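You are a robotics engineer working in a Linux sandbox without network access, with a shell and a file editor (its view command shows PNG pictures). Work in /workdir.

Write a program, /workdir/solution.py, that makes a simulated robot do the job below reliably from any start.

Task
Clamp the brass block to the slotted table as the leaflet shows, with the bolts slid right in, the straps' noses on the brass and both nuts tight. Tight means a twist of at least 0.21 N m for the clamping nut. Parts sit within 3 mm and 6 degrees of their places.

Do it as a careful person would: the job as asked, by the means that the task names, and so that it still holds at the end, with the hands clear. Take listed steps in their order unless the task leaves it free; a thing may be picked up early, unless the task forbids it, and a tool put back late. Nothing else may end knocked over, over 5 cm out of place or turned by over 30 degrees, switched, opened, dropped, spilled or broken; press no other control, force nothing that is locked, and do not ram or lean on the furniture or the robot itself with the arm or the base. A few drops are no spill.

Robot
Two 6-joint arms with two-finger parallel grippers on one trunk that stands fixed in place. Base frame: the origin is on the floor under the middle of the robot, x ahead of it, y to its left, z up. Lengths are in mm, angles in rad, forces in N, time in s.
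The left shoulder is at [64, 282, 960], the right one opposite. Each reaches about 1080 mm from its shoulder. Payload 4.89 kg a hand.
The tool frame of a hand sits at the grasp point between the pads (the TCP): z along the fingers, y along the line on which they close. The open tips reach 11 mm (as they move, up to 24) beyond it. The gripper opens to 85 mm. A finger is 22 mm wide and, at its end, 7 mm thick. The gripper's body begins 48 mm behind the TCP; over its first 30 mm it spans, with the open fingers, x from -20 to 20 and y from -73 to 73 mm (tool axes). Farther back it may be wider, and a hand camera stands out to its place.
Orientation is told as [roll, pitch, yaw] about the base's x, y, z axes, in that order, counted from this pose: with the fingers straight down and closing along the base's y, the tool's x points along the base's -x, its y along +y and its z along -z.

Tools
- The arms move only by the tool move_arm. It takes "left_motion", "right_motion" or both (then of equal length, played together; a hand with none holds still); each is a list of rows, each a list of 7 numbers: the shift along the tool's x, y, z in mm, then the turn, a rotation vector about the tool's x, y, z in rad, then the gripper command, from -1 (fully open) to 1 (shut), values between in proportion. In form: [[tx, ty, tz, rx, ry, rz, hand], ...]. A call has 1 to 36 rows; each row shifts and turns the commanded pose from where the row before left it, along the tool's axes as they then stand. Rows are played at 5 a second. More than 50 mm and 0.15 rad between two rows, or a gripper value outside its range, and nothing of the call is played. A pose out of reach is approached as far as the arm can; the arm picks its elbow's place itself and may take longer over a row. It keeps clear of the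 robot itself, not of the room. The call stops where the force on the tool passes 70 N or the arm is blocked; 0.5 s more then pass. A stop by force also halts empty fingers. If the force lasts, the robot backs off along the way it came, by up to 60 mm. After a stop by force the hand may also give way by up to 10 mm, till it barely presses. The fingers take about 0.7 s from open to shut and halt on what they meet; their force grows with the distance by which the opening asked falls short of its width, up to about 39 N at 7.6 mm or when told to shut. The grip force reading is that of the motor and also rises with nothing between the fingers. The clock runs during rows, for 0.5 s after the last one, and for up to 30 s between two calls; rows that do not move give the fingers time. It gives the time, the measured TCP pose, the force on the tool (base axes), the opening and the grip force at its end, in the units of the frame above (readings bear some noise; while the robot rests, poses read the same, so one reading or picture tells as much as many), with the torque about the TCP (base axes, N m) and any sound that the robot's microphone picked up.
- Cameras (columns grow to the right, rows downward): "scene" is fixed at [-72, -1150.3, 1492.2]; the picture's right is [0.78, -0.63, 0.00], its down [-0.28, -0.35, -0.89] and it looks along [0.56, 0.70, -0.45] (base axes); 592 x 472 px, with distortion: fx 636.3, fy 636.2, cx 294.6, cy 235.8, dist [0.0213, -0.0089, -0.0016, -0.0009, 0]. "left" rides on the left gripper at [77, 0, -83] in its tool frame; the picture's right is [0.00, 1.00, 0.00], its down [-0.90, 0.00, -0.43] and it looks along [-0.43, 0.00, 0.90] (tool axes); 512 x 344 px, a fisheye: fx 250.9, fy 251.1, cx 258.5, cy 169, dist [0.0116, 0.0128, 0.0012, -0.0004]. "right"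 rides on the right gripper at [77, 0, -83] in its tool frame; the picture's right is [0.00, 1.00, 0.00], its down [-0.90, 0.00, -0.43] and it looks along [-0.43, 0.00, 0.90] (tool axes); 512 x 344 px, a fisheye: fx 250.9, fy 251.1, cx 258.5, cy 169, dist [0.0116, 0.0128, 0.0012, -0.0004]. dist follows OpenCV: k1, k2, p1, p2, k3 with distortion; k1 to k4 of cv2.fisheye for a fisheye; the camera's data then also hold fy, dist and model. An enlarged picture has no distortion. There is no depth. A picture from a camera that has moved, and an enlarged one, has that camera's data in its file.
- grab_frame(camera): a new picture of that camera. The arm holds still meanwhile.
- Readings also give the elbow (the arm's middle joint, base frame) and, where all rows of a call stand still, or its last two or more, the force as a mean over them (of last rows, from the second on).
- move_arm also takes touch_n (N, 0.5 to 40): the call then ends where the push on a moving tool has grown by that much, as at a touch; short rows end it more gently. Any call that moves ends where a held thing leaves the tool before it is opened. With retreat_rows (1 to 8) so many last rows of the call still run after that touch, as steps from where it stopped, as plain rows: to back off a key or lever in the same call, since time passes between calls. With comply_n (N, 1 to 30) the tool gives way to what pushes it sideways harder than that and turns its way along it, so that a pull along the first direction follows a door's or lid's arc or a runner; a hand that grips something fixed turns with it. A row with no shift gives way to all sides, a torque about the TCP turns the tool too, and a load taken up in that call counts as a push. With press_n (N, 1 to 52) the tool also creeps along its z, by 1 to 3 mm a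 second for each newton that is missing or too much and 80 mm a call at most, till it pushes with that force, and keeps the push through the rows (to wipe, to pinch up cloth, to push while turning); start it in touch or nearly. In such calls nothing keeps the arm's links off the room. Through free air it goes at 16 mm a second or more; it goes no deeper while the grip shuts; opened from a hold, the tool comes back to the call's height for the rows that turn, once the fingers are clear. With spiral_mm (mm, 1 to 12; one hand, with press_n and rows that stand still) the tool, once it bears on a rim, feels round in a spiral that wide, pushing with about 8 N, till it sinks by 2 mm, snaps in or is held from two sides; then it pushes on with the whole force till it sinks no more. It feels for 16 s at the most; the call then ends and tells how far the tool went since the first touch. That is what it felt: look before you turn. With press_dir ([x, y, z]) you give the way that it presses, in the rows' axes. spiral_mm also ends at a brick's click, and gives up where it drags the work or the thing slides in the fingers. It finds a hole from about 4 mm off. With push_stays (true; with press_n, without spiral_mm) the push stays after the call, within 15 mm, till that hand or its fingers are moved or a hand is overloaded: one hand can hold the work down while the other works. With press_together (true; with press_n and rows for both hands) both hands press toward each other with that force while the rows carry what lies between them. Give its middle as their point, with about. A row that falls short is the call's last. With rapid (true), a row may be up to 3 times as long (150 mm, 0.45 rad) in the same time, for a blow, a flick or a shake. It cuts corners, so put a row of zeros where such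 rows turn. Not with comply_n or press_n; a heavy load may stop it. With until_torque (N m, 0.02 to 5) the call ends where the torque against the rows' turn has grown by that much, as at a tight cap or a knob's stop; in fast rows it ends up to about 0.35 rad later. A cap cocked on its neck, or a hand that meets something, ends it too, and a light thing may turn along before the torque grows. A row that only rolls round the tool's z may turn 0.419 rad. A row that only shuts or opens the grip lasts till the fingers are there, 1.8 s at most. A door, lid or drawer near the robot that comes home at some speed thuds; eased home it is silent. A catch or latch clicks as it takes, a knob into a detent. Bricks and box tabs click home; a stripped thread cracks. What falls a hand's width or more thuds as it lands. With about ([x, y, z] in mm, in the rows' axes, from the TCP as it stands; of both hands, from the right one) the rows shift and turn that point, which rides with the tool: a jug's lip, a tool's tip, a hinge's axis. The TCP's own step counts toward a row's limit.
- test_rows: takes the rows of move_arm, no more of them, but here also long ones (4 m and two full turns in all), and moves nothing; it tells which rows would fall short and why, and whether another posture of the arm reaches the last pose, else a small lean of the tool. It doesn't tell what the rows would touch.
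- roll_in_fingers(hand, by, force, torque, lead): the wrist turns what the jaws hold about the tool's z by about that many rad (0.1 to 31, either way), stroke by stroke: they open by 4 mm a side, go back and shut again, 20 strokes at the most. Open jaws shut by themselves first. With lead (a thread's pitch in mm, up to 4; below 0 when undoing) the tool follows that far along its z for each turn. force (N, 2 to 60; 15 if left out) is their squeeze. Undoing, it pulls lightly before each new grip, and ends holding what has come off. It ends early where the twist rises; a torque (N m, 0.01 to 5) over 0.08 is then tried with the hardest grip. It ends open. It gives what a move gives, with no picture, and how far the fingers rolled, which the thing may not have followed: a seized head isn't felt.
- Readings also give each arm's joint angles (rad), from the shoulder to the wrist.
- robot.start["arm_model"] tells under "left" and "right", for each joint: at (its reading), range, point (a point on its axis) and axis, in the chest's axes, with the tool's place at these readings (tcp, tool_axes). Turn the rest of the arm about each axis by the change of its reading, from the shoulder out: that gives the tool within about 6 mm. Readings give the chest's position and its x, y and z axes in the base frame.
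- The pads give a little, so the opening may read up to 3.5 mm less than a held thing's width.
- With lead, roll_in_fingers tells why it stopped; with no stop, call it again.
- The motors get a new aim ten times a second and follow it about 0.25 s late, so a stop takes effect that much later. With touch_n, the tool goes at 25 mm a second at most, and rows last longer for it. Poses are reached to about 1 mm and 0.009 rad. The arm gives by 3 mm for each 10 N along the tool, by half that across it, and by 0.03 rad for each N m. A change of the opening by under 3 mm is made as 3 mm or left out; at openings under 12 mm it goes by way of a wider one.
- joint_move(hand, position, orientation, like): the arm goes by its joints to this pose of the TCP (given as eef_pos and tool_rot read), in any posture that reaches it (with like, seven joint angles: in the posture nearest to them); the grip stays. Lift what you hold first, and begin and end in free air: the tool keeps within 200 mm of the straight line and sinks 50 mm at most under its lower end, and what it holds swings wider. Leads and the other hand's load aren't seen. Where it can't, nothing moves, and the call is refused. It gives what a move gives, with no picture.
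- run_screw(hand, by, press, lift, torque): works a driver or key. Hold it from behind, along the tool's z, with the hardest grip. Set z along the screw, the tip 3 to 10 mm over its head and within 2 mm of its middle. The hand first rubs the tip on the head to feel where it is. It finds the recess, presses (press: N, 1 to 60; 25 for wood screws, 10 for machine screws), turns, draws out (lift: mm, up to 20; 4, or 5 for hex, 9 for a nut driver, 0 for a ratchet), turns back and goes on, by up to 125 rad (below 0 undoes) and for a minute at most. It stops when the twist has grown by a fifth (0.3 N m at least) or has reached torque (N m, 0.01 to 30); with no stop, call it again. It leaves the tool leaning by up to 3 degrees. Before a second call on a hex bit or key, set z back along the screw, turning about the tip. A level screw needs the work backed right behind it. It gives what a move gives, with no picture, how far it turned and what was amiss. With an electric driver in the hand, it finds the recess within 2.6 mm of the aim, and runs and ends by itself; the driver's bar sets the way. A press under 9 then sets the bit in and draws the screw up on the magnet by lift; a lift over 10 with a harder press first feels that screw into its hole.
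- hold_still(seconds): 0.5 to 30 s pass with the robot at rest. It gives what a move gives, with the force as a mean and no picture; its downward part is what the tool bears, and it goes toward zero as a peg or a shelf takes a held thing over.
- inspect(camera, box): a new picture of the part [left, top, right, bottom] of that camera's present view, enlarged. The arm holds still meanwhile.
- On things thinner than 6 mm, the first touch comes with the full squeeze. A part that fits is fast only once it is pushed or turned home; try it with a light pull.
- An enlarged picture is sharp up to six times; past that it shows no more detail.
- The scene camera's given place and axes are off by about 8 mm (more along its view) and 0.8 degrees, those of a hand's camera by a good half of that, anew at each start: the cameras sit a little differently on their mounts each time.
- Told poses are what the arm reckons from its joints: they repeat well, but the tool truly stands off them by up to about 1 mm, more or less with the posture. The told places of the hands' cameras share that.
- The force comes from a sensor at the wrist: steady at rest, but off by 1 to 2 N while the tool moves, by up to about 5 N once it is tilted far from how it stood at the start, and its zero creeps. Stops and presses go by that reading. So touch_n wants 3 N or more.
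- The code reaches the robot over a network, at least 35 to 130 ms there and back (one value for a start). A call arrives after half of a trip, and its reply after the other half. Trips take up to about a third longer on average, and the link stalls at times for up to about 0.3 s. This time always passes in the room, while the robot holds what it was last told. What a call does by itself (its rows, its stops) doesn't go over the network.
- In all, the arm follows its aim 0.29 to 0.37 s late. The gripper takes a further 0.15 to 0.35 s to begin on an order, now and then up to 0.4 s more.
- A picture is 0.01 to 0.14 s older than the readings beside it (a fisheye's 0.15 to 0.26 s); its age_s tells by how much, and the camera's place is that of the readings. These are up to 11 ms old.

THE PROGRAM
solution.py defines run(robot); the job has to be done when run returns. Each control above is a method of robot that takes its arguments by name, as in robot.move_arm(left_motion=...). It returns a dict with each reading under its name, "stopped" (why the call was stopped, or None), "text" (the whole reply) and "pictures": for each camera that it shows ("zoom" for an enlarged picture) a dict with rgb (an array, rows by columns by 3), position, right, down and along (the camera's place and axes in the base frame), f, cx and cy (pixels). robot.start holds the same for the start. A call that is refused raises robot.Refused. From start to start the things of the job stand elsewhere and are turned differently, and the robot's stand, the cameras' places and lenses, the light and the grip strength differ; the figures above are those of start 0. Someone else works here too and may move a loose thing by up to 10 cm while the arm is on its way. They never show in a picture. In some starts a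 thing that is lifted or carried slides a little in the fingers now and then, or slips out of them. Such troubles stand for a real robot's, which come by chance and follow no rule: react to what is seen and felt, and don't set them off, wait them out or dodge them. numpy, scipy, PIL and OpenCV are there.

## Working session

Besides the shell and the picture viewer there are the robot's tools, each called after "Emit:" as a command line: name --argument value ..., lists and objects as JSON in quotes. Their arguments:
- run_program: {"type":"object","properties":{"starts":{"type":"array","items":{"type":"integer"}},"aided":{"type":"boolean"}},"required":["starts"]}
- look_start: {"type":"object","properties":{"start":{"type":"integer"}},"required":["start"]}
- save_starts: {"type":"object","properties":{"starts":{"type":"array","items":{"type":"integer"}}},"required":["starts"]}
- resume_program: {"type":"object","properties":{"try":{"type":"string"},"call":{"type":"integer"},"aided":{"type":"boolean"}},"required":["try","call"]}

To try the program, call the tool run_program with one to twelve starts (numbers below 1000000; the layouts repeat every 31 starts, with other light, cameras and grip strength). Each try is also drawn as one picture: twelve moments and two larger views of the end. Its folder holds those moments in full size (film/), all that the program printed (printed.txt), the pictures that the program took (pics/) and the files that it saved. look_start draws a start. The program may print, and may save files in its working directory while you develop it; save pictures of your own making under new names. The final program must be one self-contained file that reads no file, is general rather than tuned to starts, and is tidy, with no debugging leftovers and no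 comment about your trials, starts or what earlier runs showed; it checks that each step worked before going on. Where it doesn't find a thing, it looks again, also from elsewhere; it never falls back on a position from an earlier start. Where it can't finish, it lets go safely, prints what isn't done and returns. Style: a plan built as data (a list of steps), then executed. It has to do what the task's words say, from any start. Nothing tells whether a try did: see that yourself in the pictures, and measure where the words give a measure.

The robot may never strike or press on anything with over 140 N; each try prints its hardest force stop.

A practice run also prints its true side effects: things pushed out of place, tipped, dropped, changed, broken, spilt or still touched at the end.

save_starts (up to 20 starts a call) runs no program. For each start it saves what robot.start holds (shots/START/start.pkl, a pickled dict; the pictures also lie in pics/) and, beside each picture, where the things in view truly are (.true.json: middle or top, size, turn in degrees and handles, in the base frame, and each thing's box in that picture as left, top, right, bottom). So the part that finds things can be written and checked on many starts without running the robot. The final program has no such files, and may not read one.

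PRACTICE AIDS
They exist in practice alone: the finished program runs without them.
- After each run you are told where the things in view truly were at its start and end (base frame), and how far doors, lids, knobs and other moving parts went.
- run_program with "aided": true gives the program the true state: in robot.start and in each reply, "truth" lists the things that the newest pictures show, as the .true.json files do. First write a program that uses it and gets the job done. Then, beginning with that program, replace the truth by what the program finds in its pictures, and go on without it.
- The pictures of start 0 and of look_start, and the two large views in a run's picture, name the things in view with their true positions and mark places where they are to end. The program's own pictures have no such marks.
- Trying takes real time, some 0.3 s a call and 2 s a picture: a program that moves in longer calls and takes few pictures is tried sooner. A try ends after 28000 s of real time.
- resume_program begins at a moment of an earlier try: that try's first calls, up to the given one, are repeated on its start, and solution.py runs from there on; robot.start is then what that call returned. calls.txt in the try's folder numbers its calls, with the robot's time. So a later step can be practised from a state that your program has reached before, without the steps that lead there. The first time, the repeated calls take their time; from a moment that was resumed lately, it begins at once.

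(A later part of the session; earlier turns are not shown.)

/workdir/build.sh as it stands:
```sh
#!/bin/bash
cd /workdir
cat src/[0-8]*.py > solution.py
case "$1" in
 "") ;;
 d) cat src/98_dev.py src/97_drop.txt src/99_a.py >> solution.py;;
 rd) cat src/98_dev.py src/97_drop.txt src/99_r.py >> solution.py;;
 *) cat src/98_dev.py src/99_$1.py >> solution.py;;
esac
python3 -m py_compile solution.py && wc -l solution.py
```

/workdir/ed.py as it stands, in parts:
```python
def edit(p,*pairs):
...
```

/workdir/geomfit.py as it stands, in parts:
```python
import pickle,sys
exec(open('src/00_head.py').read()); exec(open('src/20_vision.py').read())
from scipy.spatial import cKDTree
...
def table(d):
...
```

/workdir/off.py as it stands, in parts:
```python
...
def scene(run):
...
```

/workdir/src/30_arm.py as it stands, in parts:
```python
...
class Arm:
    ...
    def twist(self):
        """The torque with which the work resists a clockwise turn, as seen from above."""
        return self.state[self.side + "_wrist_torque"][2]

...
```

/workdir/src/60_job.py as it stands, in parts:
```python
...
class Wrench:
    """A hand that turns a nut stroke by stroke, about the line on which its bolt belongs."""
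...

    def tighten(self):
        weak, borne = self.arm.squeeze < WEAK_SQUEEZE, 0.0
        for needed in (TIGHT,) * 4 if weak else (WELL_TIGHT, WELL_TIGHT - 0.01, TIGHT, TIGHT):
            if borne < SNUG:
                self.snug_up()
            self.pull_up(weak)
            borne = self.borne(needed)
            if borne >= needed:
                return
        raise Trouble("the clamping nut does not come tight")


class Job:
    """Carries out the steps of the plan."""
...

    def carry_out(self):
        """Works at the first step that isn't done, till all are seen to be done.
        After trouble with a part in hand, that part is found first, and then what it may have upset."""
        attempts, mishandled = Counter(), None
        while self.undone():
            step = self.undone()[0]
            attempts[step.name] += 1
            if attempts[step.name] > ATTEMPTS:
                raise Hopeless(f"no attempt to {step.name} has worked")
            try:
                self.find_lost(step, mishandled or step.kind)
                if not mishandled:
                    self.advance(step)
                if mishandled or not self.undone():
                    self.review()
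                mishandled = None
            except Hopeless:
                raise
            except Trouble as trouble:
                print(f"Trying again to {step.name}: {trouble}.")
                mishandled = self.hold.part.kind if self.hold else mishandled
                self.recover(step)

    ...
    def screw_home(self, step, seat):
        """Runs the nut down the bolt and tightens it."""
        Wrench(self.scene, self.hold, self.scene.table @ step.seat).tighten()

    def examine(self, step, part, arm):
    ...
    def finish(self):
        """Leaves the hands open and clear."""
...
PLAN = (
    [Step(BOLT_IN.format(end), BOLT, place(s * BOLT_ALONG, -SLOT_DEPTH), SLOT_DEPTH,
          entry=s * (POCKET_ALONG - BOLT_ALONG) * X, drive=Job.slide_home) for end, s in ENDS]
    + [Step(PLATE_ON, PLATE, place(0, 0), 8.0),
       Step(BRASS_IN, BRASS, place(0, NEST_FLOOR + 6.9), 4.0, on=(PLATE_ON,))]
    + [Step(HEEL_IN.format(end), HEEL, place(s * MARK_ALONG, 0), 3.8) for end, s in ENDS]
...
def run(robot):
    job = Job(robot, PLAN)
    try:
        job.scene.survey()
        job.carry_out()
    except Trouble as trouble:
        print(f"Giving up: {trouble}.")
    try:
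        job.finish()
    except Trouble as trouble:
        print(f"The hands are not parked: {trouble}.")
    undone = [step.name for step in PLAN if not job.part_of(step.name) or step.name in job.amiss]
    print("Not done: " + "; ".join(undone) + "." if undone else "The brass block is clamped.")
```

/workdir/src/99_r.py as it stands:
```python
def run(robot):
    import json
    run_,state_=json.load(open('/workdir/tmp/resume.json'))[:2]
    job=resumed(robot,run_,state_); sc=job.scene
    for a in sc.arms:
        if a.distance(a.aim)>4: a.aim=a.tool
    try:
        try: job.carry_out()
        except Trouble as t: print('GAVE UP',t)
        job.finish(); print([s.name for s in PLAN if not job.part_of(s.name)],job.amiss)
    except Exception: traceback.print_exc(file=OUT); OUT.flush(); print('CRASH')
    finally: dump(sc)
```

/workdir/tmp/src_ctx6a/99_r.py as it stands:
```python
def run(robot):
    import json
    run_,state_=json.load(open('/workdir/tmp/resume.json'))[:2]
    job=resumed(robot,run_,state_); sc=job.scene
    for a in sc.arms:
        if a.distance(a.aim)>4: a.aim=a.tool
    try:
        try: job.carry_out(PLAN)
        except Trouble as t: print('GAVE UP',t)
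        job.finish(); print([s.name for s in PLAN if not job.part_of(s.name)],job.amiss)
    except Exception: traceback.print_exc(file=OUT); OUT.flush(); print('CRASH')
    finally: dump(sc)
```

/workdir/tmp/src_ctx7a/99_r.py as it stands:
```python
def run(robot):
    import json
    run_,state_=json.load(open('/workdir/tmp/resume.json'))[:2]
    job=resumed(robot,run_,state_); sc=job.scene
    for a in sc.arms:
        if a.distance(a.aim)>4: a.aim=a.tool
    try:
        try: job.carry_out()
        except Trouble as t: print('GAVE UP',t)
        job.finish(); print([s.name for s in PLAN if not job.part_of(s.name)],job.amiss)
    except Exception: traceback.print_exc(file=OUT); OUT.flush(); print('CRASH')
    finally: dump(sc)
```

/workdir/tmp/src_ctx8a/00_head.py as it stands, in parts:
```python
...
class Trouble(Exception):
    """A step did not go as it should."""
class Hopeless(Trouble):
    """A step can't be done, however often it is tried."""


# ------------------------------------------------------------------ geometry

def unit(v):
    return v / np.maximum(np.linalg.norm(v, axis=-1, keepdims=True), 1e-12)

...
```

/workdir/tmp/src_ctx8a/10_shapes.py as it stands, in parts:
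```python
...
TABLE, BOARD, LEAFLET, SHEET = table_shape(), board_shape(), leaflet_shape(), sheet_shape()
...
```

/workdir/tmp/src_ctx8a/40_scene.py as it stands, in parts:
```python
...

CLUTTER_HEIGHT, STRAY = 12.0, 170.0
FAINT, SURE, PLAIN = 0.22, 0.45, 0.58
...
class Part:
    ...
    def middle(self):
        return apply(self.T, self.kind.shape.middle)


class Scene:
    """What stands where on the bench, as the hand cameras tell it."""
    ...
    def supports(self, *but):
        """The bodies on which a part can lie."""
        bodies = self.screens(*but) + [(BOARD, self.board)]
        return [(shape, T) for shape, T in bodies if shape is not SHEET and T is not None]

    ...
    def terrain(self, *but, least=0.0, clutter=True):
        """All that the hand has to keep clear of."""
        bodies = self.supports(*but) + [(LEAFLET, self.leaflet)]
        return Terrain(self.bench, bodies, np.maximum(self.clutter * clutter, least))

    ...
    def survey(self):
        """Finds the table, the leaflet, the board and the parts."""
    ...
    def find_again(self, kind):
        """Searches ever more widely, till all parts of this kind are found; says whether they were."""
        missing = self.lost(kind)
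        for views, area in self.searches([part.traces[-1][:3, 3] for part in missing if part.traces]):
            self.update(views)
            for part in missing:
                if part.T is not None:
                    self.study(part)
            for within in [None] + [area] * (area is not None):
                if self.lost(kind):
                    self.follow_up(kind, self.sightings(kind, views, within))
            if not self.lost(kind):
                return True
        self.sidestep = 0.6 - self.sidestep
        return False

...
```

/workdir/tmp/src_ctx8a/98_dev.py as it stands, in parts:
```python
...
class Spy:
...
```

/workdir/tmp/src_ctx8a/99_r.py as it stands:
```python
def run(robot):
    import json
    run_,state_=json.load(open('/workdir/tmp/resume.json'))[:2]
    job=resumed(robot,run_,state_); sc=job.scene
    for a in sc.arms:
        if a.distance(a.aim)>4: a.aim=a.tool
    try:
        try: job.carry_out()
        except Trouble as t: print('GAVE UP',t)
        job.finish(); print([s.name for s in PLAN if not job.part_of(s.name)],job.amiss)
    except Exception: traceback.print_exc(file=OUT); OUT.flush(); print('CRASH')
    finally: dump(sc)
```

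```bash
cd /workdir; cat src/50_planning.py
```

```text
# ------------------------------------------------------------------ choosing how to take a part

RELEASE_PLAY, STEEPEST, LONG_RUN_UP, LEAFLET_FOOT = 6.5, 0.96, 135, 3.0
SLANTS, ASIDES = [*range(-165, 181, 15), -22.5, -7.5, 7.5, 22.5], (0, -5.5, 5.5, -8, 8)
# the tool's poses in the part's frame, the widths gripped, the openings to come with, and what each costs
Grasps = namedtuple("Grasps", "tools widths openings costs")
# end is where the part is taken to, final whether that is its seat, run_up from how far the hand comes straight
Move = namedtuple("Move", "cost arm grasp width opening end final run_up", defaults=(None, False, HOVER))


def pinched(kind, tool, width):
    """How far the pads reach over what they grip, and the opening that just passes what lies between them."""
    x, y, z = apply(inv(tool), kind.shape.points).T
    over = np.minimum(fingertip(width) - z, 2 * (11.5 - np.abs(x)))
    y, over = y[over > 0], over[over > 0]
    if len(y) < 8 or np.ptp(y) < 0.85 * width:
        return 0.0, OPEN
    return min(over[y > y.max() - 0.3].max(), over[y < y.min() + 0.3].max()), 2 * np.abs(y).max()


@functools.cache
def grasps_of(name):
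    kind = next(kind for kind in KINDS if kind.name == name)
    rows = []
    for (axis, width), slant, depth, aside in itertools.product(kind.grips, SLANTS, kind.depths, ASIDES):
        oblique = np.abs(axis).max() < 0.999
        if aside and (not 25 < slant % 90 < 65 or depth < kind.depths[2]) or oblique and abs(slant) > 25:
            continue
        approach = spin(axis * np.radians(slant)) @ (-Z if abs(axis[2]) < 0.5 else X)
        place = kind.grip_point + approach * (depth - fingertip(width)) + aside * np.cross(axis, approach)
        tools = [pose(np.c_[np.cross(y, approach), y, approach], place) for y in (axis, -axis)]
        bite, _ = pinched(kind, tools[0], width)
        for play in (14, 7):
            opening = min(width + play, OPEN)
            if bite > 2.4 and kind.shape.outside(apply(tools[0], finger_points(width, opening))).min() > 0:
                cost = (0.3 * (kind.depths[0] - depth) + 3 * ramp(bite, 7, 2.4) + 0.05 * abs(aside) + (play < 10)
                        + 0.7 * (width != kind.grips[0][1]))
                rows += [(tool, width, opening, cost) for tool in tools]
    return Grasps(*map(np.array, zip(*rows)))


def loose_grasps(shape, T):
    """Grasps anywhere on a part at T that are only roughly square to two of its faces: it settles as the jaws shut."""
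    rows = []
    for yaw, cant, slant in box(np.arange(12) * np.pi / 12, np.arange(-3, 4) * 0.2, np.arange(-5, 6) * 0.15):
        R = T[:3, :3].T @ spin(Z * yaw) @ spin(X * (np.pi + cant)) @ spin(Y * slant)
        x, y, z = ((shape.points - shape.middle) @ R).T
        square = np.maximum(np.abs(shape.first @ R[:, 1]), np.abs(shape.second @ R[:, 1]))
        for aside in np.arange(-24, 25, 6)[np.abs(np.arange(-24, 25, 6)) < np.ptp(x) / 2 + 3]:
            beside = 2 * (11.5 - np.abs(x - aside))
            for tip in z[beside > 0].min(initial=99) + np.array([3.5, 5, 7, 10, 14, 19]):
                over = np.minimum(tip - z, beside)
                low, high = y[over > 0].min(initial=99), y[over > 0].max(initial=-99)
                sides = [(over > 0) & (np.abs(y - end) < 0.4) for end in (low, high)]
                bite, askew = (min(each[side].max(initial=0) for side in sides) for each in (over, square))
                width = 3 * np.ceil((high - low) / 3)
                if bite > 2.4 and askew > 0.88 and 5 < width < OPEN - 3:
                    cost = 5 * ramp(bite, 8, 2.4) + 10 * np.arccos(min(askew, 1)) + 0.12 * abs(aside)
                    tool = pose(R, shape.middle + R @ (aside, (low + high) / 2, tip - fingertip(width)))
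                    rows += [(tool @ pose(spin(Z * half)), width, min(width + play, OPEN), cost + 6 / play)
                             for half in (0, np.pi) for play in (3, 9)]
    return Grasps(*map(np.array, zip(*rows)))


def rated(arm, terrain, tools, widths, openings, wanted=True, backs=(0, 15, CLEAR)):
    """What it costs to bring the hand to each pose along its own axis; infinite where it can't be done."""
    lean = np.arccos(np.clip(-tools[:, 2, 2], -1, 1))
    costs = np.full(len(tools), np.inf)
    for width, opening in set(zip(widths, openings)):
        index = np.flatnonzero((widths == width) & (openings == opening) & (lean < STEEPEST) & wanted)
        fingers = finger_points(width, opening)
        for back in backs:
            index = index[arm.reaches(backed(tools[index], back), 7.0 if back < CLEAR else 1.0)]
            index = index[terrain.room(backed(tools[index], back), fingers, terrain.near) > 0.8]
            index = index[arm.body_room(terrain, backed(tools[index], back), opening) > 0]
        posture = arm.posture(tools[index])
        cramped = 1.5 * (terrain.room(tools[index], fingers, terrain.middling) < 0)
        costs[index] = (2 * lean[index] ** 2 + 0.06 * posture.roll ** 2 + ramp(posture.slack, 50, 10) + cramped
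                        + ramp(arm.body_room(terrain, tools[index], opening), 12, 0))
    return costs


class Planner:
    """Finds the next move of a part towards its seat: straight there, or to a place where it is taken afresh."""

    def __init__(self, scene, part, step, seat, clutter=True):
        self.scene, self.part, self.kind, self.step, self.seat = scene, part, part.kind, step, seat
        self.terrain = scene.terrain(part, clutter=clutter)

    def at_rest(self, poses, grasps):
        """The costs for each pose of the part, arm and grasp."""
        return np.reshape([rated(arm, self.terrain, T @ grasps.tools, grasps.widths, grasps.openings)
                           for T in poses for arm in self.scene.arms], (len(poses), 2, len(grasps.tools)))

    def at_seat(self, arm, T, grasps):
        """Covers the seat and the way into it."""
        slant = np.arccos(np.clip(-grasps.tools[:, 2, 2], -1, 1))
        costs = np.where(slant <= self.step.slant, 3 * slant + 2 * (arm.side == "left"), np.inf)
        entry = shifted(T, self.scene.table[:3, :3] @ self.step.entry)
        for station, backs in ((T, (0, 15, CLEAR)), (entry, (0,)), (shifted(entry, (self.step.rise + 5) * Z), (0,))):
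            costs += rated(arm, self.terrain, station @ grasps.tools, grasps.widths, grasps.widths + RELEASE_PLAY,
                           np.isfinite(costs), backs) / 2
        return costs

    def set_down_poses(self, ups):
        shape = self.kind.shape
        turns = [spin(Z * yaw) @ aligning(up, Z) for up in ups for yaw in np.radians(np.arange(0, 360, 30))]
        return [pose(R, place - (R @ shape.middle) * (1, 1, 0) - (shape.corners @ R[2]).min() * Z)
                for place in self.scene.free_places(self.terrain, self.kind) for R in turns]

    def stages(self, grasps):
        """Where a move may end, backwards from the seat: the poses, and the costs for each pose, arm and grasp."""
        ends = alike_poses(self.kind, self.seat)
        yield ends, np.array([[self.at_seat(arm, T, grasps) for arm in self.scene.arms] for T in ends])
        ends = self.set_down_poses([Z])
        yield ends, self.at_rest(ends, grasps)
        ends = self.set_down_poses([up for up in self.kind.rests[1:] if up[2] < 0.2])
        yield from itertools.repeat((ends, self.at_rest(ends, grasps)), 3)

    def best(self, grasps, first):
        """The first of the fewest moves to the seat; first holds the cost of each arm's having each grasp."""
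        onward = np.full(first.shape, np.inf)
        for stage, (ends, costs) in enumerate(self.stages(grasps)):
            if not ends:
                break
            costs = costs + grasps.costs + (3 + (costs + onward).min((1, 2), keepdims=True) if stage else 0)
            onward = np.minimum(onward, costs.min(0))
            end, arm, k = np.unravel_index((first + costs).argmin(), costs.shape)
            cost = first[arm, k] + costs[end, arm, k]
            if np.isfinite(cost):
                return Move(cost, self.scene.arms[arm], grasps.tools[k], grasps.widths[k], grasps.openings[k],
                            ends[end], stage == 0)
        return None

    def taken_as(self, move, poses):
        """Of the poses that look alike, takes the part to lie in the one that suits the move."""
        if move:
            tools, count = np.array(poses) @ move.grasp, len(poses)
            costs = rated(move.arm, self.terrain, tools, np.full(count, move.width), np.full(count, move.opening))
            self.part.T = poses[costs.argmin()]
        return move

    def from_rest(self):
        grasps, poses = grasps_of(self.kind.name), alike_poses(self.kind, self.part.T)
        first = self.at_rest(poses, grasps).min(0)
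        return self.taken_as(self.best(grasps, first), poses) if np.isfinite(first).any() else None

    def cheapest(self, grasps, costs):
        costs = costs + grasps.costs
        arm, k = np.unravel_index(costs.argmin(), costs.shape)
        move = Move(costs[arm, k], self.scene.arms[arm], grasps.tools[k], grasps.widths[k], grasps.openings[k])
        return move if np.isfinite(move.cost) else None

    def anyhow(self):
        """A move that only gets the part out of a tight place."""
        grasps = loose_grasps(self.kind.shape, self.part.T)
        return self.cheapest(grasps, self.at_rest([self.part.T], grasps)[0])

    def from_under_leaflet(self):
        """The same with the hand slanting into the open end of the leaflet's stand."""
        scene, grasps = self.scene, loose_grasps(self.kind.shape, self.part.T)
        niche = Terrain(scene.bench, scene.supports(self.part), LEAFLET_FOOT, [(SHEET, scene.leaflet)])
        tools, outside = self.part.T @ grasps.tools, backed(self.part.T @ grasps.tools, LONG_RUN_UP)
        clear = self.terrain.room(outside, finger_points(0, OPEN), self.terrain.far) > 10
        costs = [rated(arm, niche, tools, grasps.widths, grasps.openings,
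                       clear & (arm.body_room(self.terrain, outside, OPEN) > 0), range(0, LONG_RUN_UP, 15))
                 for arm in scene.arms]
        move = self.cheapest(grasps, np.array(costs))
        return move and move._replace(run_up=LONG_RUN_UP)

    def from_hand(self, arm, grasp, width):
        own = ([grasp], [width], [min(width + RELEASE_PLAY, OPEN)], [0.0])
        grasps = Grasps(*[np.concatenate(pair) for pair in zip(own, grasps_of(self.kind.name))])
        first = np.full((2, len(grasps.tools)), np.inf)
        first[self.scene.arms.index(arm), 0] = 0
        return self.best(grasps, first)
```

```bash
cd /workdir; python3 - <<'E'
from ed import edit
edit('00_head.py',('''    """A step can't be done, however often it is tried."""

''','''    """A step can't be done, however often it is tried."""


# numpy raises the second where a fit has nothing to go on
SETBACKS = (Trouble, ValueError)

'''))
edit('40_scene.py',('''        bodies = self.supports(*but) + [(LEAFLET, self.leaflet)]
''','''        bodies = self.supports(*but) + [(LEAFLET, self.leaflet)] * (self.leaflet is not None)
'''))
edit('60_job.py',
('''    def carry_out(self):
''','''    def take_stock(self):
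        """Surveys the bench, and once more from other places if that fails."""
        try:
            self.scene.survey()
        except SETBACKS as trouble:
            print(f"Looking again: {trouble}.")
            self.finish()
            self.scene.sidestep = SIDESTEP
            self.scene.survey()

    def carry_out(self):
'''),
('''            except Trouble as trouble:
                print(f"Trying again''','''            except SETBACKS as trouble:
                print(f"Trying again'''),
('''        job.scene.survey()
        job.carry_out()
    except Trouble as trouble:''','''        job.take_stock()
        job.carry_out()
    except SETBACKS as trouble:'''),
('''    except Trouble as trouble:
        print(f"The hands''','''    except SETBACKS as trouble:
        print(f"The hands'''),
('''            if borne >= needed:
                return
''','''            if borne >= needed:
                return borne
'''),
('''    def tighten(self):
''','''    def tighten(self):
        """Turns the nut till it bears enough twist at rest; gives that twist."""
'''),
('''        Wrench(self.scene, self.hold, self.scene.table @ step.seat).tighten()
''','''        twist = Wrench(self.scene, self.hold, self.scene.table @ step.seat).tighten()
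        print(f"The clamping nut bears a twist of {twist:.2f} N m.")
'''))
edit('40_scene.py',('self.sidestep = 0.6 - self.sidestep','self.sidestep = SIDESTEP - self.sidestep'),
 ('CLUTTER_HEIGHT, STRAY = 12.0, 170.0','CLUTTER_HEIGHT, STRAY, SIDESTEP = 12.0, 170.0, 0.6'))
E
cat src/99_a.py; cat > src/99_sv.py <<'E'
def run(robot):
    job=Job(Spy(robot),PLAN); sc=job.scene; n=[0]; f=Scene.settle_camera
    def g(self,arm,*a):
        r=f(self,arm,*a); n[0]+=1
        if n[0]==2: raise Trouble('injected')
        return r
    Scene.settle_camera=g
    try:
        job.finish(); job.take_stock(); job.finish()
        print(sc.table[:3,3].round(1),sc.board[:3,3].round(1),[(p.kind.name[:3],None if p.T is None else p.middle.round().tolist()) for p in sc.parts])
    except Exception: traceback.print_exc(file=OUT); OUT.flush(); print('CRASH')
E
./build.sh sv
```

```text
def run(robot):
    try: _run(Spy(robot))
    except Exception: traceback.print_exc(file=OUT); OUT.flush(); print('CRASH')
    finally: dump(JOB[0].scene)
2275 solution.py
```

Emit:
run_program --starts '[3]' --aided true

```text
start 3: the program ran to its end; ended at 282 s after 134 calls; force stops 0; side effects: none; picture: runs/049_start3/film.png
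truly, at the start (base frame, mm): slotted table middle [916.0, -195.0, 797.0], turned -91.0 degrees; nest plate middle [966.0, 301.0, 796.0], turned -65.0 degrees; brass block middle [807.0, 318.0, 794.0], turned -96.0 degrees; slot bolt middle [883.0, 73.0, 818.0], turned -90.0 degrees; heel block middle [922.0, 93.0, 804.0], turned 77.0 degrees; strap clamp middle [848.0, 162.0, 794.0], turned 90.0 degrees; slot bolt middle [878.0, -26.0, 818.0], turned -10.0 degrees; heel block middle [975.0, -54.0, 790.0], turned -102.0 degrees; strap clamp middle [918.0, 153.0, 794.0], turned -90.0 degrees; clamping nut middle [837.0, 55.0, 795.0], turned 140.0 degrees; clamping nut middle [825.0, -20.0, 795.0], turned 170.0 degrees
truly, at the end (base frame, mm): slotted table middle [916.0, -195.0, 797.0], turned -91.0 degrees; nest plate middle [966.0, 301.0, 796.0], turned -65.0 degrees; brass block middle [807.0, 318.0, 794.0], turned -96.0 degrees; slot bolt middle [883.0, 73.0, 818.0], turned -90.0 degrees; heel block middle [922.0, 93.0, 804.0], turned 77.0 degrees; strap clamp middle [848.0, 162.0, 794.0], turned 90.0 degrees; slot bolt middle [878.0, -26.0, 818.0], turned -10.0 degrees; heel block middle [975.0, -54.0, 790.0], turned -102.0 degrees; strap clamp middle [918.0, 153.0, 794.0], turned -90.0 degrees; clamping nut middle [837.0, 55.0, 795.0], turned 140.0 degrees; clamping nut middle [825.0, -20.0, 795.0], turned 170.0 degrees
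truly, parts that move: digital scale tare button slides from 0 (shut) to 2 (open) mm: -0 at the start, -0 to -0 on the way, -0 at the end; drill switch turns from 0 (shut) to 24 (open) degrees: 0 at the start, 0 to 0 on the way, 0 at the end; drill lever turns from 0 (shut) to 72 (open) degrees: -0 at the start, -0 to -0 on the way, -0 at the end
Looking again: injected.
[ 916.4 -193.9  806.8] [882.7 135.5 789.8] [('nes', [965.0, 301.0, 798.0]), ('hee', [922.0, 93.0, 805.0]), ('hee', [976.0, -53.0, 791.0]), ('bra', [807.0, 318.0, 795.0]), ('str', [848.0, 162.0, 795.0]), ('str', [918.0, 153.0, 795.0]), ('cla', [837.0, 55.0, 796.0]), ('cla', [825.0, -21.0, 796.0]), ('slo', [883.0, 73.0, 820.0]), ('slo', [878.0, -26.0, 819.0])]
```

```bash
cd /workdir; ./build.sh; cp solution.py tmp/final_a.py
```

```text
2151 solution.py
```

Emit:
run_program --starts '[24,25,26,27,28,29,30]'

```text
start 24: the program ran to its end; ended at 1569 s after 864 calls; force stops 0; side effects: none; picture: runs/050_start24/film.png
truly, at the start (base frame, mm): slotted table middle [797.0, -215.0, 797.0], turned 96.0 degrees; nest plate middle [840.0, 316.0, 795.0], turned 33.0 degrees; brass block middle [710.0, 271.0, 796.0], turned -89.0 degrees; slot bolt middle [792.0, 73.0, 818.0], turned -90.0 degrees; heel block middle [906.0, 66.0, 795.0], turned -95.0 degrees; strap clamp middle [757.0, 162.0, 794.0], turned 90.0 degrees; slot bolt middle [792.0, 7.0, 818.0], turned -90.0 degrees; heel block middle [882.0, -50.0, 795.0], turned 6.0 degrees; strap clamp middle [827.0, 153.0, 794.0], turned -90.0 degrees; clamping nut middle [742.0, 93.0, 795.0], turned 136.0 degrees; clamping nut middle [693.0, -6.0, 792.0], turned -1.0 degrees; clamp set board middle [792.0, 135.0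, 787.0], turned -90.0 degrees
truly, at the end (base frame, mm): slotted table middle [797.0, -215.0, 797.0], turned 96.0 degrees; nest plate middle [797.0, -215.0, 813.0], turned -83.0 degrees; brass block middle [798.0, -215.0, 824.0], turned 96.0 degrees; slot bolt middle [792.0, -165.0, 824.0], turned -85.0 degrees; heel block middle [789.0, -134.0, 817.0], turned -84.0 degrees; strap clamp middle [791.0, -161.0, 836.0], turned 97.0 degrees; slot bolt middle [803.0, -265.0, 824.0], turned -86.0 degrees; heel block middle [807.0, -295.0, 817.0], turned -83.0 degrees; strap clamp middle [804.0, -269.0, 836.0], turned -82.0 degrees; clamping nut middle [792.0, -165.0, 847.0], turned -31.0 degrees; clamping nut middle [803.0, -265.0, 847.0], turned -35.0 degrees; leaflet middle [800.0, -575.0, 913.0], turned -90.0 degrees; large screwdriver middle [794.0, 593.0, 792.0], turned -112.0 degrees
truly, parts that move: drill lever turns from 0 (shut) to 72 (open) degrees: -0 at the start, -0 to -0 on the way, -0 at the end; drill switch turns from 0 (shut) to 24 (open) degrees: 0 at the start, 0 to 0 on the way, 0 at the end; digital scale tare button slides from 0 (shut) to 2 (open) mm: -0 at the start, -0 to -0 on the way, -0 at the end; table clamp screw turns from 0 (shut) to 360 (open) degrees: 0 at the start, 0 to 0 on the way, 0 at the end
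The clamping nut bears a twist of 0.28 N m.
The clamping nut bears a twist of 0.26 N m.
The brass block is clamped.

start 25: the program ran to its end; ended at 1579 s after 872 calls; force stops 0; side effects: none; picture: runs/050_start25/film.png
truly, at the start (base frame, mm): slotted table middle [881.0, -265.0, 797.0], turned -87.0 degrees; nest plate middle [916.0, 188.0, 796.0], turned 161.0 degrees; brass block middle [740.0, 205.0, 794.0], turned 9.0 degrees; slot bolt middle [842.0, 23.0, 818.0], turned -90.0 degrees; heel block middle [968.0, 49.0, 790.0], turned -4.0 degrees; strap clamp middle [807.0, 111.0, 794.0], turned 90.0 degrees; slot bolt middle [842.0, -43.0, 818.0], turned -90.0 degrees; heel block middle [931.0, -66.0, 803.0], turned 5.0 degrees; strap clamp middle [877.0, 102.0, 794.0], turned -90.0 degrees; clamping nut middle [757.0, 31.0, 795.0], turned -30.0 degrees; clamping nut middle [753.0, -81.0, 795.0], turned 1.0 degrees
truly, at the end (base frame, mm): slotted table middle [881.0, -265.0, 797.0], turned -87.0 degrees; nest plate middle [881.0, -265.0, 813.0], turned 93.0 degrees; brass block middle [881.0, -264.0, 824.0], turned -87.0 degrees; slot bolt middle [883.0, -315.0, 824.0], turned 92.0 degrees; heel block middle [885.0, -347.0, 817.0], turned 92.0 degrees; strap clamp middle [884.0, -320.0, 836.0], turned -87.0 degrees; slot bolt middle [879.0, -214.0, 824.0], turned -88.0 degrees; heel block middle [877.0, -183.0, 817.0], turned -88.0 degrees; strap clamp middle [878.0, -210.0, 836.0], turned 94.0 degrees; clamping nut middle [883.0, -315.0, 847.0], turned 170.0 degrees; clamping nut middle [879.0, -214.0, 847.0], turned -140.0 degrees; large screwdriver middle [844.0, 542.0, 792.0], turned -112.0 degrees
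truly, parts that move: drill lever turns from 0 (shut) to 72 (open) degrees: -0 at the start, -0 to -0 on the way, -0 at the end; digital scale tare button slides from 0 (shut) to 2 (open) mm: -0 at the start, -0 to -0 on the way, -0 at the end; tailstock handwheel turns from 0 (shut) to 360 (open) degrees: -0 at the start, -0 to -0 on the way, -0 at the end; drill switch turns from 0 (shut) to 24 (open) degrees: 0 at the start, 0 to 0 on the way, 0 at the end; table clamp screw turns from 0 (shut) to 360 (open) degrees: 0 at the start, 0 to 0 on the way, 0 at the end
The clamping nut bears a twist of 0.26 N m.
The clamping nut bears a twist of 0.28 N m.
The brass block is clamped.

start 26: the program ran to its end; ended at 1518 s after 821 calls; force stops 0; side effects: none; picture: runs/050_start26/film.png
truly, at the start (base frame, mm): slotted table middle [749.0, -208.0, 797.0], turned -94.0 degrees; nest plate middle [806.0, 258.0, 796.0], turned 93.0 degrees; brass block middle [664.0, 295.0, 796.0], turned 140.0 degrees; slot bolt middle [742.0, 79.0, 818.0], turned -89.0 degrees; heel block middle [802.0, 80.0, 805.0], turned -89.0 degrees; strap clamp middle [705.0, 167.0, 794.0], turned 91.0 degrees; slot bolt middle [743.0, 13.0, 818.0], turned -89.0 degrees; heel block middle [862.0, 17.0, 790.0], turned -176.0 degrees; strap clamp middle [775.0, 159.0, 794.0], turned -89.0 degrees; clamping nut middle [661.0, 97.0, 795.0], turned 137.0 degrees; clamping nut middle [674.0, -21.0, 795.0], turned 9.0 degrees; large screwdriver middle [744.0, 592.0, 792.0], turned -112.0 degrees; t-handle key middle [795.0, 534.0, 784.0], turned -35.0 degrees; clamp set board middle [741.0, 141.0, 787.0], turned -89.0 degrees; wooden mallet middle [840.0, 496.0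, 811.0], turned -90.0 degrees; sheet offcut middle [896.0, 455.0, 781.0], turned -90.0 degrees
truly, at the end (base frame, mm): slotted table middle [749.0, -208.0, 797.0], turned -94.0 degrees; nest plate middle [749.0, -208.0, 813.0], turned 87.0 degrees; brass block middle [749.0, -208.0, 824.0], turned 86.0 degrees; slot bolt middle [745.0, -258.0, 824.0], turned -93.0 degrees; heel block middle [744.0, -290.0, 817.0], turned 87.0 degrees; strap clamp middle [745.0, -263.0, 836.0], turned -93.0 degrees; slot bolt middle [753.0, -157.0, 824.0], turned -98.0 degrees; heel block middle [755.0, -126.0, 817.0], turned 86.0 degrees; strap clamp middle [753.0, -153.0, 836.0], turned 86.0 degrees; clamping nut middle [745.0, -258.0, 847.0], turned 70.0 degrees; clamping nut middle [753.0, -157.0, 847.0], turned -129.0 degrees; leaflet middle [750.0, -575.0, 913.0], turned -90.0 degrees; large screwdriver middle [744.0, 592.0, 792.0], turned -112.0 degrees; tailstock handwheel middle [726.0, 712.0, 883.0], turned to -0.0 degrees (shut 0.0, open 360.0); small screwdriver middle [739.0, 656.0, 786.0], turned -128.0 degrees; t-handle key middle [795.0, 534.0, 784.0], turned -35.0 degrees
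truly, parts that move: tailstock handwheel turns from 0 (shut) to 360 (open) degrees: -0 at the start, -0 to -0 on the way, -0 at the end; feed handwheel turns from 0 (shut) to 360 (open) degrees: 0 at the start, 0 to 0 on the way, 0 at the end; drill lever turns from 0 (shut) to 72 (open) degrees: -0 at the start, -0 to -0 on the way, -0 at the end; drill switch turns from 0 (shut) to 24 (open) degrees: 0 at the start, 0 to 0 on the way, 0 at the end; digital scale tare button slides from 0 (shut) to 2 (open) mm: -0 at the start, -0 to -0 on the way, -0 at the end; table clamp screw turns from 0 (shut) to 360 (open) degrees: 0 at the start, 0 to 0 on the way, 0 at the end
The clamping nut bears a twist of 0.23 N m.
The clamping nut bears a twist of 0.26 N m.
Not done: set the nest plate on the pins.

start 27: the program ran to its end; ended at 1540 s after 863 calls; force stops 0; side effects: none; picture: runs/050_start27/film.png
truly, at the start (base frame, mm): slotted table middle [710.0, -295.0, 797.0], turned -106.0 degrees; nest plate middle [807.0, 143.0, 796.0], turned -157.0 degrees; brass block middle [659.0, 189.0, 796.0], turned 154.0 degrees; slot bolt middle [742.0, -27.0, 818.0], turned -90.0 degrees; heel block middle [861.0, 1.0, 790.0], turned -145.0 degrees; strap clamp middle [707.0, 62.0, 794.0], turned 90.0 degrees; slot bolt middle [742.0, -93.0, 818.0], turned -90.0 degrees; heel block middle [849.0, -138.0, 794.0], turned 179.0 degrees; strap clamp middle [777.0, 53.0, 794.0], turned -90.0 degrees; clamping nut middle [672.0, -10.0, 795.0], turned 46.0 degrees; clamping nut middle [682.0, -93.0, 795.0], turned -90.0 degrees; clamp set board middle [742.0, 35.0, 787.0], turned -90.0 degrees; leaflet middle [734.0, -670.0, 913.0], turned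 -88.0 degrees; digital scale tare button middle [909.0, -380.0, 799.0], slid to -0.0 (shut 0.0, open 2.0)
truly, at the end (base frame, mm): slotted table middle [709.0, -295.0, 797.0], turned -106.0 degrees; nest plate middle [709.0, -295.0, 813.0], turned -106.0 degrees; brass block middle [710.0, -295.0, 824.0], turned -106.0 degrees; slot bolt middle [696.0, -344.0, 824.0], turned -105.0 degrees; heel block middle [687.0, -374.0, 817.0], turned -106.0 degrees; strap clamp middle [694.0, -348.0, 836.0], turned -105.0 degrees; slot bolt middle [723.0, -246.0, 824.0], turned -104.0 degrees; heel block middle [731.0, -217.0, 817.0], turned -106.0 degrees; strap clamp middle [724.0, -242.0, 836.0], turned 75.0 degrees; clamping nut middle [696.0, -344.0, 847.0], turned -25.0 degrees; clamping nut middle [723.0, -246.0, 847.0], turned -174.0 degrees; tailstock handwheel middle [726.0, 612.0, 883.0], turned to -0.0 degrees (shut 0.0, open 360.0); large screwdriver middle [744.0, 493.0, 792.0], turned -112.0 degrees; feed handwheel middle [662.0, 630.0, 815.0], turned to 0.0 degrees (shut 0.0, open 360.0); small screwdriver middle [739.0, 556.0, 786.0], turned -128.0 degrees; leaflet middle [734.0, -670.0, 913.0], turned -88.0 degrees
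truly, parts that move: digital scale tare button slides from 0 (shut) to 2 (open) mm: -0 at the start, -0 to -0 on the way, -0 at the end; tailstock handwheel turns from 0 (shut) to 360 (open) degrees: -0 at the start, -0 to -0 on the way, -0 at the end; feed handwheel turns from 0 (shut) to 360 (open) degrees: 0 at the start, 0 to 0 on the way, 0 at the end; drill lever turns from 0 (shut) to 72 (open) degrees: -0 at the start, -0 to -0 on the way, -0 at the end; drill switch turns from 0 (shut) to 24 (open) degrees: 0 at the start, 0 to 0 on the way, 0 at the end; drill quill slides from 0 (shut) to 36 (open) mm: -0 at the start, -0 to -0 on the way, -0 at the end; table clamp screw turns from 0 (shut) to 360 (open) degrees: 0 at the start, 0 to 0 on the way, 0 at the end
Trying again to screw the first nut tight: the right arm was stopped on its way (stopped in row 5 (right hand): the held thing left the tool; the commanded pose is now the measured one).
The clamping nut bears a twist of 0.26 N m.
The clamping nut bears a twist of 0.24 N m.
The brass block is clamped.

start 28: the program ran to its end; ended at 1736 s after 912 calls; force stops 0; side effects: none; picture: runs/050_start28/film.png
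truly, at the start (base frame, mm): slotted table middle [833.0, -196.0, 797.0], turned -88.0 degrees; nest plate middle [939.0, 295.0, 795.0], turned -97.0 degrees; brass block middle [826.0, 320.0, 793.0], turned 126.0 degrees; slot bolt middle [842.0, 73.0, 818.0], turned -90.0 degrees; heel block middle [902.0, 73.0, 805.0], turned -90.0 degrees; strap clamp middle [807.0, 161.0, 794.0], turned 90.0 degrees; slot bolt middle [846.0, 22.0, 818.0], turned -103.0 degrees; heel block middle [863.0, -50.0, 790.0], turned -89.0 degrees; strap clamp middle [877.0, 152.0, 794.0], turned -90.0 degrees; clamping nut middle [742.0, 87.0, 791.0], turned 71.0 degrees; clamping nut middle [812.0, -28.0, 795.0], turned 39.0 degrees; clamp set board middle [842.0, 135.0, 787.0], turned -90.0 degrees; large screwdriver middle [844.0, 592.0, 792.0], turned -112.0 degrees; t-handle key middle [895.0, 534.0, 784.0], turned -35.0 degrees; leaflet middle [843.0, -556.0, 913.0], turned -90.0 degrees; sheet offcut middle [996.0, 455.0, 781.0], turned -90.0 degrees
truly, at the end (base frame, mm): slotted table middle [833.0, -196.0, 797.0], turned -88.0 degrees; nest plate middle [833.0, -196.0, 813.0], turned -88.0 degrees; brass block middle [833.0, -196.0, 824.0], turned -88.0 degrees; slot bolt middle [835.0, -246.0, 824.0], turned 93.0 degrees; heel block middle [835.0, -278.0, 817.0], turned -88.0 degrees; strap clamp middle [835.0, -250.0, 836.0], turned -88.0 degrees; slot bolt middle [830.0, -145.0, 824.0], turned -86.0 degrees; heel block middle [829.0, -114.0, 817.0], turned 93.0 degrees; strap clamp middle [830.0, -140.0, 836.0], turned 92.0 degrees; clamping nut middle [835.0, -246.0, 847.0], turned -42.0 degrees; clamping nut middle [830.0, -145.0, 847.0], turned -13.0 degrees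; leaflet middle [843.0, -556.0, 913.0], turned -90.0 degrees
truly, parts that move: drill lever turns from 0 (shut) to 72 (open) degrees: -0 at the start, -0 to -0 on the way, -0 at the end; digital scale tare button slides from 0 (shut) to 2 (open) mm: -0 at the start, -0 to -0 on the way, -0 at the end; drill switch turns from 0 (shut) to 24 (open) degrees: 0 at the start, 0 to 0 on the way, 0 at the end; table clamp screw turns from 0 (shut) to 360 (open) degrees: 0 at the start, 0 to 0 on the way, 0 at the end
The clamping nut bears a twist of 0.26 N m.
The clamping nut bears a twist of 0.26 N m.
The brass block is clamped.

start 29: the program ran to its end; ended at 1668 s after 895 calls; force stops 0; side effects: none; picture: runs/050_start29/film.png
truly, at the start (base frame, mm): slotted table middle [885.0, -264.0, 797.0], turned -89.0 degrees; nest plate middle [917.0, 217.0, 796.0], turned -76.0 degrees; brass block middle [763.0, 241.0, 796.0], turned 179.0 degrees; slot bolt middle [838.0, 43.0, 818.0], turned 91.0 degrees; heel block middle [950.0, 43.0, 795.0], turned 108.0 degrees; strap clamp middle [803.0, 122.0, 794.0], turned 92.0 degrees; slot bolt middle [844.0, -31.0, 818.0], turned -88.0 degrees; heel block middle [947.0, -26.0, 795.0], turned -90.0 degrees; strap clamp middle [873.0, 115.0, 794.0], turned -88.0 degrees; clamping nut middle [742.0, 30.0, 792.0], turned 133.0 degrees; clamping nut middle [760.0, -82.0, 793.0], turned 133.0 degrees
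truly, at the end (base frame, mm): slotted table middle [885.0, -264.0, 797.0], turned -89.0 degrees; nest plate middle [884.0, -263.0, 813.0], turned 91.0 degrees; brass block middle [885.0, -264.0, 824.0], turned 91.0 degrees; slot bolt middle [885.0, -315.0, 824.0], turned -87.0 degrees; heel block middle [886.0, -345.0, 817.0], turned -89.0 degrees; strap clamp middle [885.0, -319.0, 836.0], turned -87.0 degrees; slot bolt middle [884.0, -214.0, 824.0], turned -90.0 degrees; heel block middle [884.0, -182.0, 817.0], turned 91.0 degrees; strap clamp middle [883.0, -209.0, 836.0], turned 92.0 degrees; clamping nut middle [885.0, -315.0, 847.0], turned 97.0 degrees; clamping nut middle [884.0, -214.0, 847.0], turned 69.0 degrees; large screwdriver middle [844.0, 542.0, 792.0], turned -112.0 degrees
truly, parts that move: drill lever turns from 0 (shut) to 72 (open) degrees: -0 at the start, -0 to -0 on the way, -0 at the end; digital scale tare button slides from 0 (shut) to 2 (open) mm: -0 at the start, -0 to -0 on the way, -0 at the end; tailstock handwheel turns from 0 (shut) to 360 (open) degrees: -0 at the start, -0 to -0 on the way, -0 at the end; drill switch turns from 0 (shut) to 24 (open) degrees: 0 at the start, 0 to 0 on the way, 0 at the end; table clamp screw turns from 0 (shut) to 360 (open) degrees: 0 at the start, 0 to 0 on the way, 0 at the end
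Trying again to set the nest plate on the pins: the nest plate is not where it was.
The clamping nut bears a twist of 0.27 N m.
The clamping nut bears a twist of 0.27 N m.
The brass block is clamped.

start 30: the program ran to its end; ended at 1527 s after 836 calls; force stops 0; side effects: none; picture: runs/050_start30/film.png
truly, at the start (base frame, mm): slotted table middle [787.0, -311.0, 797.0], turned 79.0 degrees; nest plate middle [886.0, 83.0, 795.0], turned 91.0 degrees; brass block middle [703.0, 188.0, 796.0], turned 35.0 degrees; slot bolt middle [785.0, 1.0, 818.0], turned -91.0 degrees; heel block middle [845.0, 0.0, 805.0], turned -91.0 degrees; strap clamp middle [752.0, 90.0, 794.0], turned 89.0 degrees; slot bolt middle [786.0, -85.0, 818.0], turned 110.0 degrees; heel block middle [854.0, -108.0, 803.0], turned -131.0 degrees; strap clamp middle [822.0, 80.0, 794.0], turned -91.0 degrees; clamping nut middle [702.0, 50.0, 795.0], turned 159.0 degrees; clamping nut middle [724.0, -64.0, 795.0], turned -91.0 degrees; clamp set board middle [787.0, 63.0, 787.0], turned -91.0 degrees
truly, at the end (base frame, mm): slotted table middle [787.0, -311.0, 797.0], turned 79.0 degrees; nest plate middle [787.0, -312.0, 813.0], turned -101.0 degrees; brass block middle [787.0, -312.0, 824.0], turned 79.0 degrees; slot bolt middle [797.0, -262.0, 824.0], turned -102.0 degrees; heel block middle [804.0, -231.0, 817.0], turned -101.0 degrees; strap clamp middle [798.0, -258.0, 836.0], turned 78.0 degrees; slot bolt middle [777.0, -361.0, 824.0], turned 78.0 degrees; heel block middle [771.0, -392.0, 817.0], turned 78.0 degrees; strap clamp middle [777.0, -365.0, 836.0], turned -101.0 degrees; clamping nut middle [797.0, -262.0, 847.0], turned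 -3.0 degrees; clamping nut middle [777.0, -361.0, 847.0], turned 95.0 degrees; tailstock handwheel middle [776.0, 612.0, 883.0], turned to -0.0 degrees (shut 0.0, open 360.0); large screwdriver middle [794.0, 492.0, 792.0], turned -112.0 degrees; feed handwheel middle [712.0, 629.0, 815.0], turned to 0.0 degrees (shut 0.0, open 360.0); small screwdriver middle [789.0, 556.0, 786.0], turned -128.0 degrees; swarf tangle middle [730.0, 698.0, 829.0], turned -90.0 degrees
truly, parts that move: tailstock handwheel turns from 0 (shut) to 360 (open) degrees: -0 at the start, -0 to -0 on the way, -0 at the end; feed handwheel turns from 0 (shut) to 360 (open) degrees: 0 at the start, 0 to 0 on the way, 0 at the end; drill lever turns from 0 (shut) to 72 (open) degrees: -0 at the start, -0 to -0 on the way, -0 at the end; digital scale tare button slides from 0 (shut) to 2 (open) mm: -0 at the start, -0 to -0 on the way, -0 at the end; drill switch turns from 0 (shut) to 24 (open) degrees: 0 at the start, 0 to 0 on the way, 0 at the end; table clamp screw turns from 0 (shut) to 360 (open) degrees: 0 at the start, 0 to 0 on the way, 0 at the end
Trying again to set the nest plate on the pins: the left arm was stopped on its way (stopped in row 10 (left hand): the held thing left the tool; the commanded pose is now the measured one).
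Trying again to set the nest plate on the pins: the nest plate is not where it was.
Trying again to stand the second heel block at its marks: the right arm was stopped on its way (stopped in row 5 (right hand): the held thing left the tool; the commanded pose is now the measured one).
The clamping nut bears a twist of 0.38 N m.
The clamping nut bears a twist of 0.26 N m.
The brass block is clamped.
```

```bash
cd /workdir; ls runs/050_start26 runs/050_start26/film; ls runs/050_start26/pics | tail -14; tail -75 runs/050_start26/calls.txt | cut -c1-170
```

```text
runs/050_start26:
calls.txt
film
film.png
pics
printed.txt
solution.py

runs/050_start26/film:
00_0s.png
01_36s.png
02_86s.png
03_126s.png
04_252s.png
05_354s.png
06_551s.png
07_762s.png
08_939s.png
09_1098s.png
10_1350s.png
11_1518s.png
861_zoom.json
861_zoom.png
864_zoom.json
864_zoom.png
867_zoom.json
867_zoom.png
870_zoom.json
870_zoom.png
874_zoom.json
874_zoom.png
877_zoom.json
877_zoom.png
880_zoom.json
880_zoom.png
747 1396.5 s hold_still
748 1399.1 s move_arm
749 1400.4 s move_arm
750 1401.6 s hold_still
751 1402.7 s move_arm
752 1404.3 s move_arm
753 1405.6 s move_arm
754 1407.0 s move_arm
755 1408.5 s move_arm
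756 1409.7 s hold_still
757 1411.2 s move_arm
758 1412.8 s move_arm
759 1415.0 s move_arm
760 1416.5 s move_arm
761 1417.9 s move_arm
762 1420.4 s move_arm
763 1421.7 s move_arm
764 1422.9 s hold_still
765 1425.1 s move_arm
766 1426.7 s move_arm
767 1428.5 s move_arm
768 1429.6 s hold_still
769 1431.7 s move_arm
770 1433.1 s move_arm
771 1434.2 s hold_still
772 1436.6 s move_arm
773 1438.2 s move_arm
774 1439.5 s move_arm
775 1440.7 s hold_still
776 1442.8 s move_arm
777 1444.2 s move_arm
778 1445.3 s hold_still
779 1447.7 s move_arm
780 1449.2 s move_arm
781 1450.6 s move_arm
782 1451.9 s move_arm
783 1453.3 s move_arm
784 1454.4 s hold_still
785 1456.7 s move_arm
786 1458.1 s move_arm
787 1459.2 s hold_still
788 1461.6 s move_arm
789 1463.2 s move_arm
790 1464.5 s move_arm
791 1465.9 s move_arm
792 1467.2 s move_arm
793 1468.4 s hold_still
794 1469.7 s move_arm
795 1471.1 s move_arm
796 1472.4 s move_arm
797 1473.8 s move_arm
798 1474.9 s hold_still
799 1477.3 s move_arm
800 1478.5 s hold_still
801 1478.6 s inspect
802 1483.0 s move_arm
803 1484.2 s hold_still
804 1484.3 s inspect
805 1488.1 s move_arm
806 1489.3 s hold_still
807 1489.4 s inspect
808 1493.2 s move_arm
809 1494.4 s hold_still
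810 1494.5 s inspect
811 1500.5 s move_arm
812 1501.7 s hold_still
813 1501.8 s inspect
814 1505.6 s move_arm
815 1506.8 s hold_still
816 1506.9 s inspect
817 1510.8 s move_arm
818 1511.9 s hold_still
819 1512.0 s inspect
820 1517.0 s move_arm
821 1518.4 s move_arm
```

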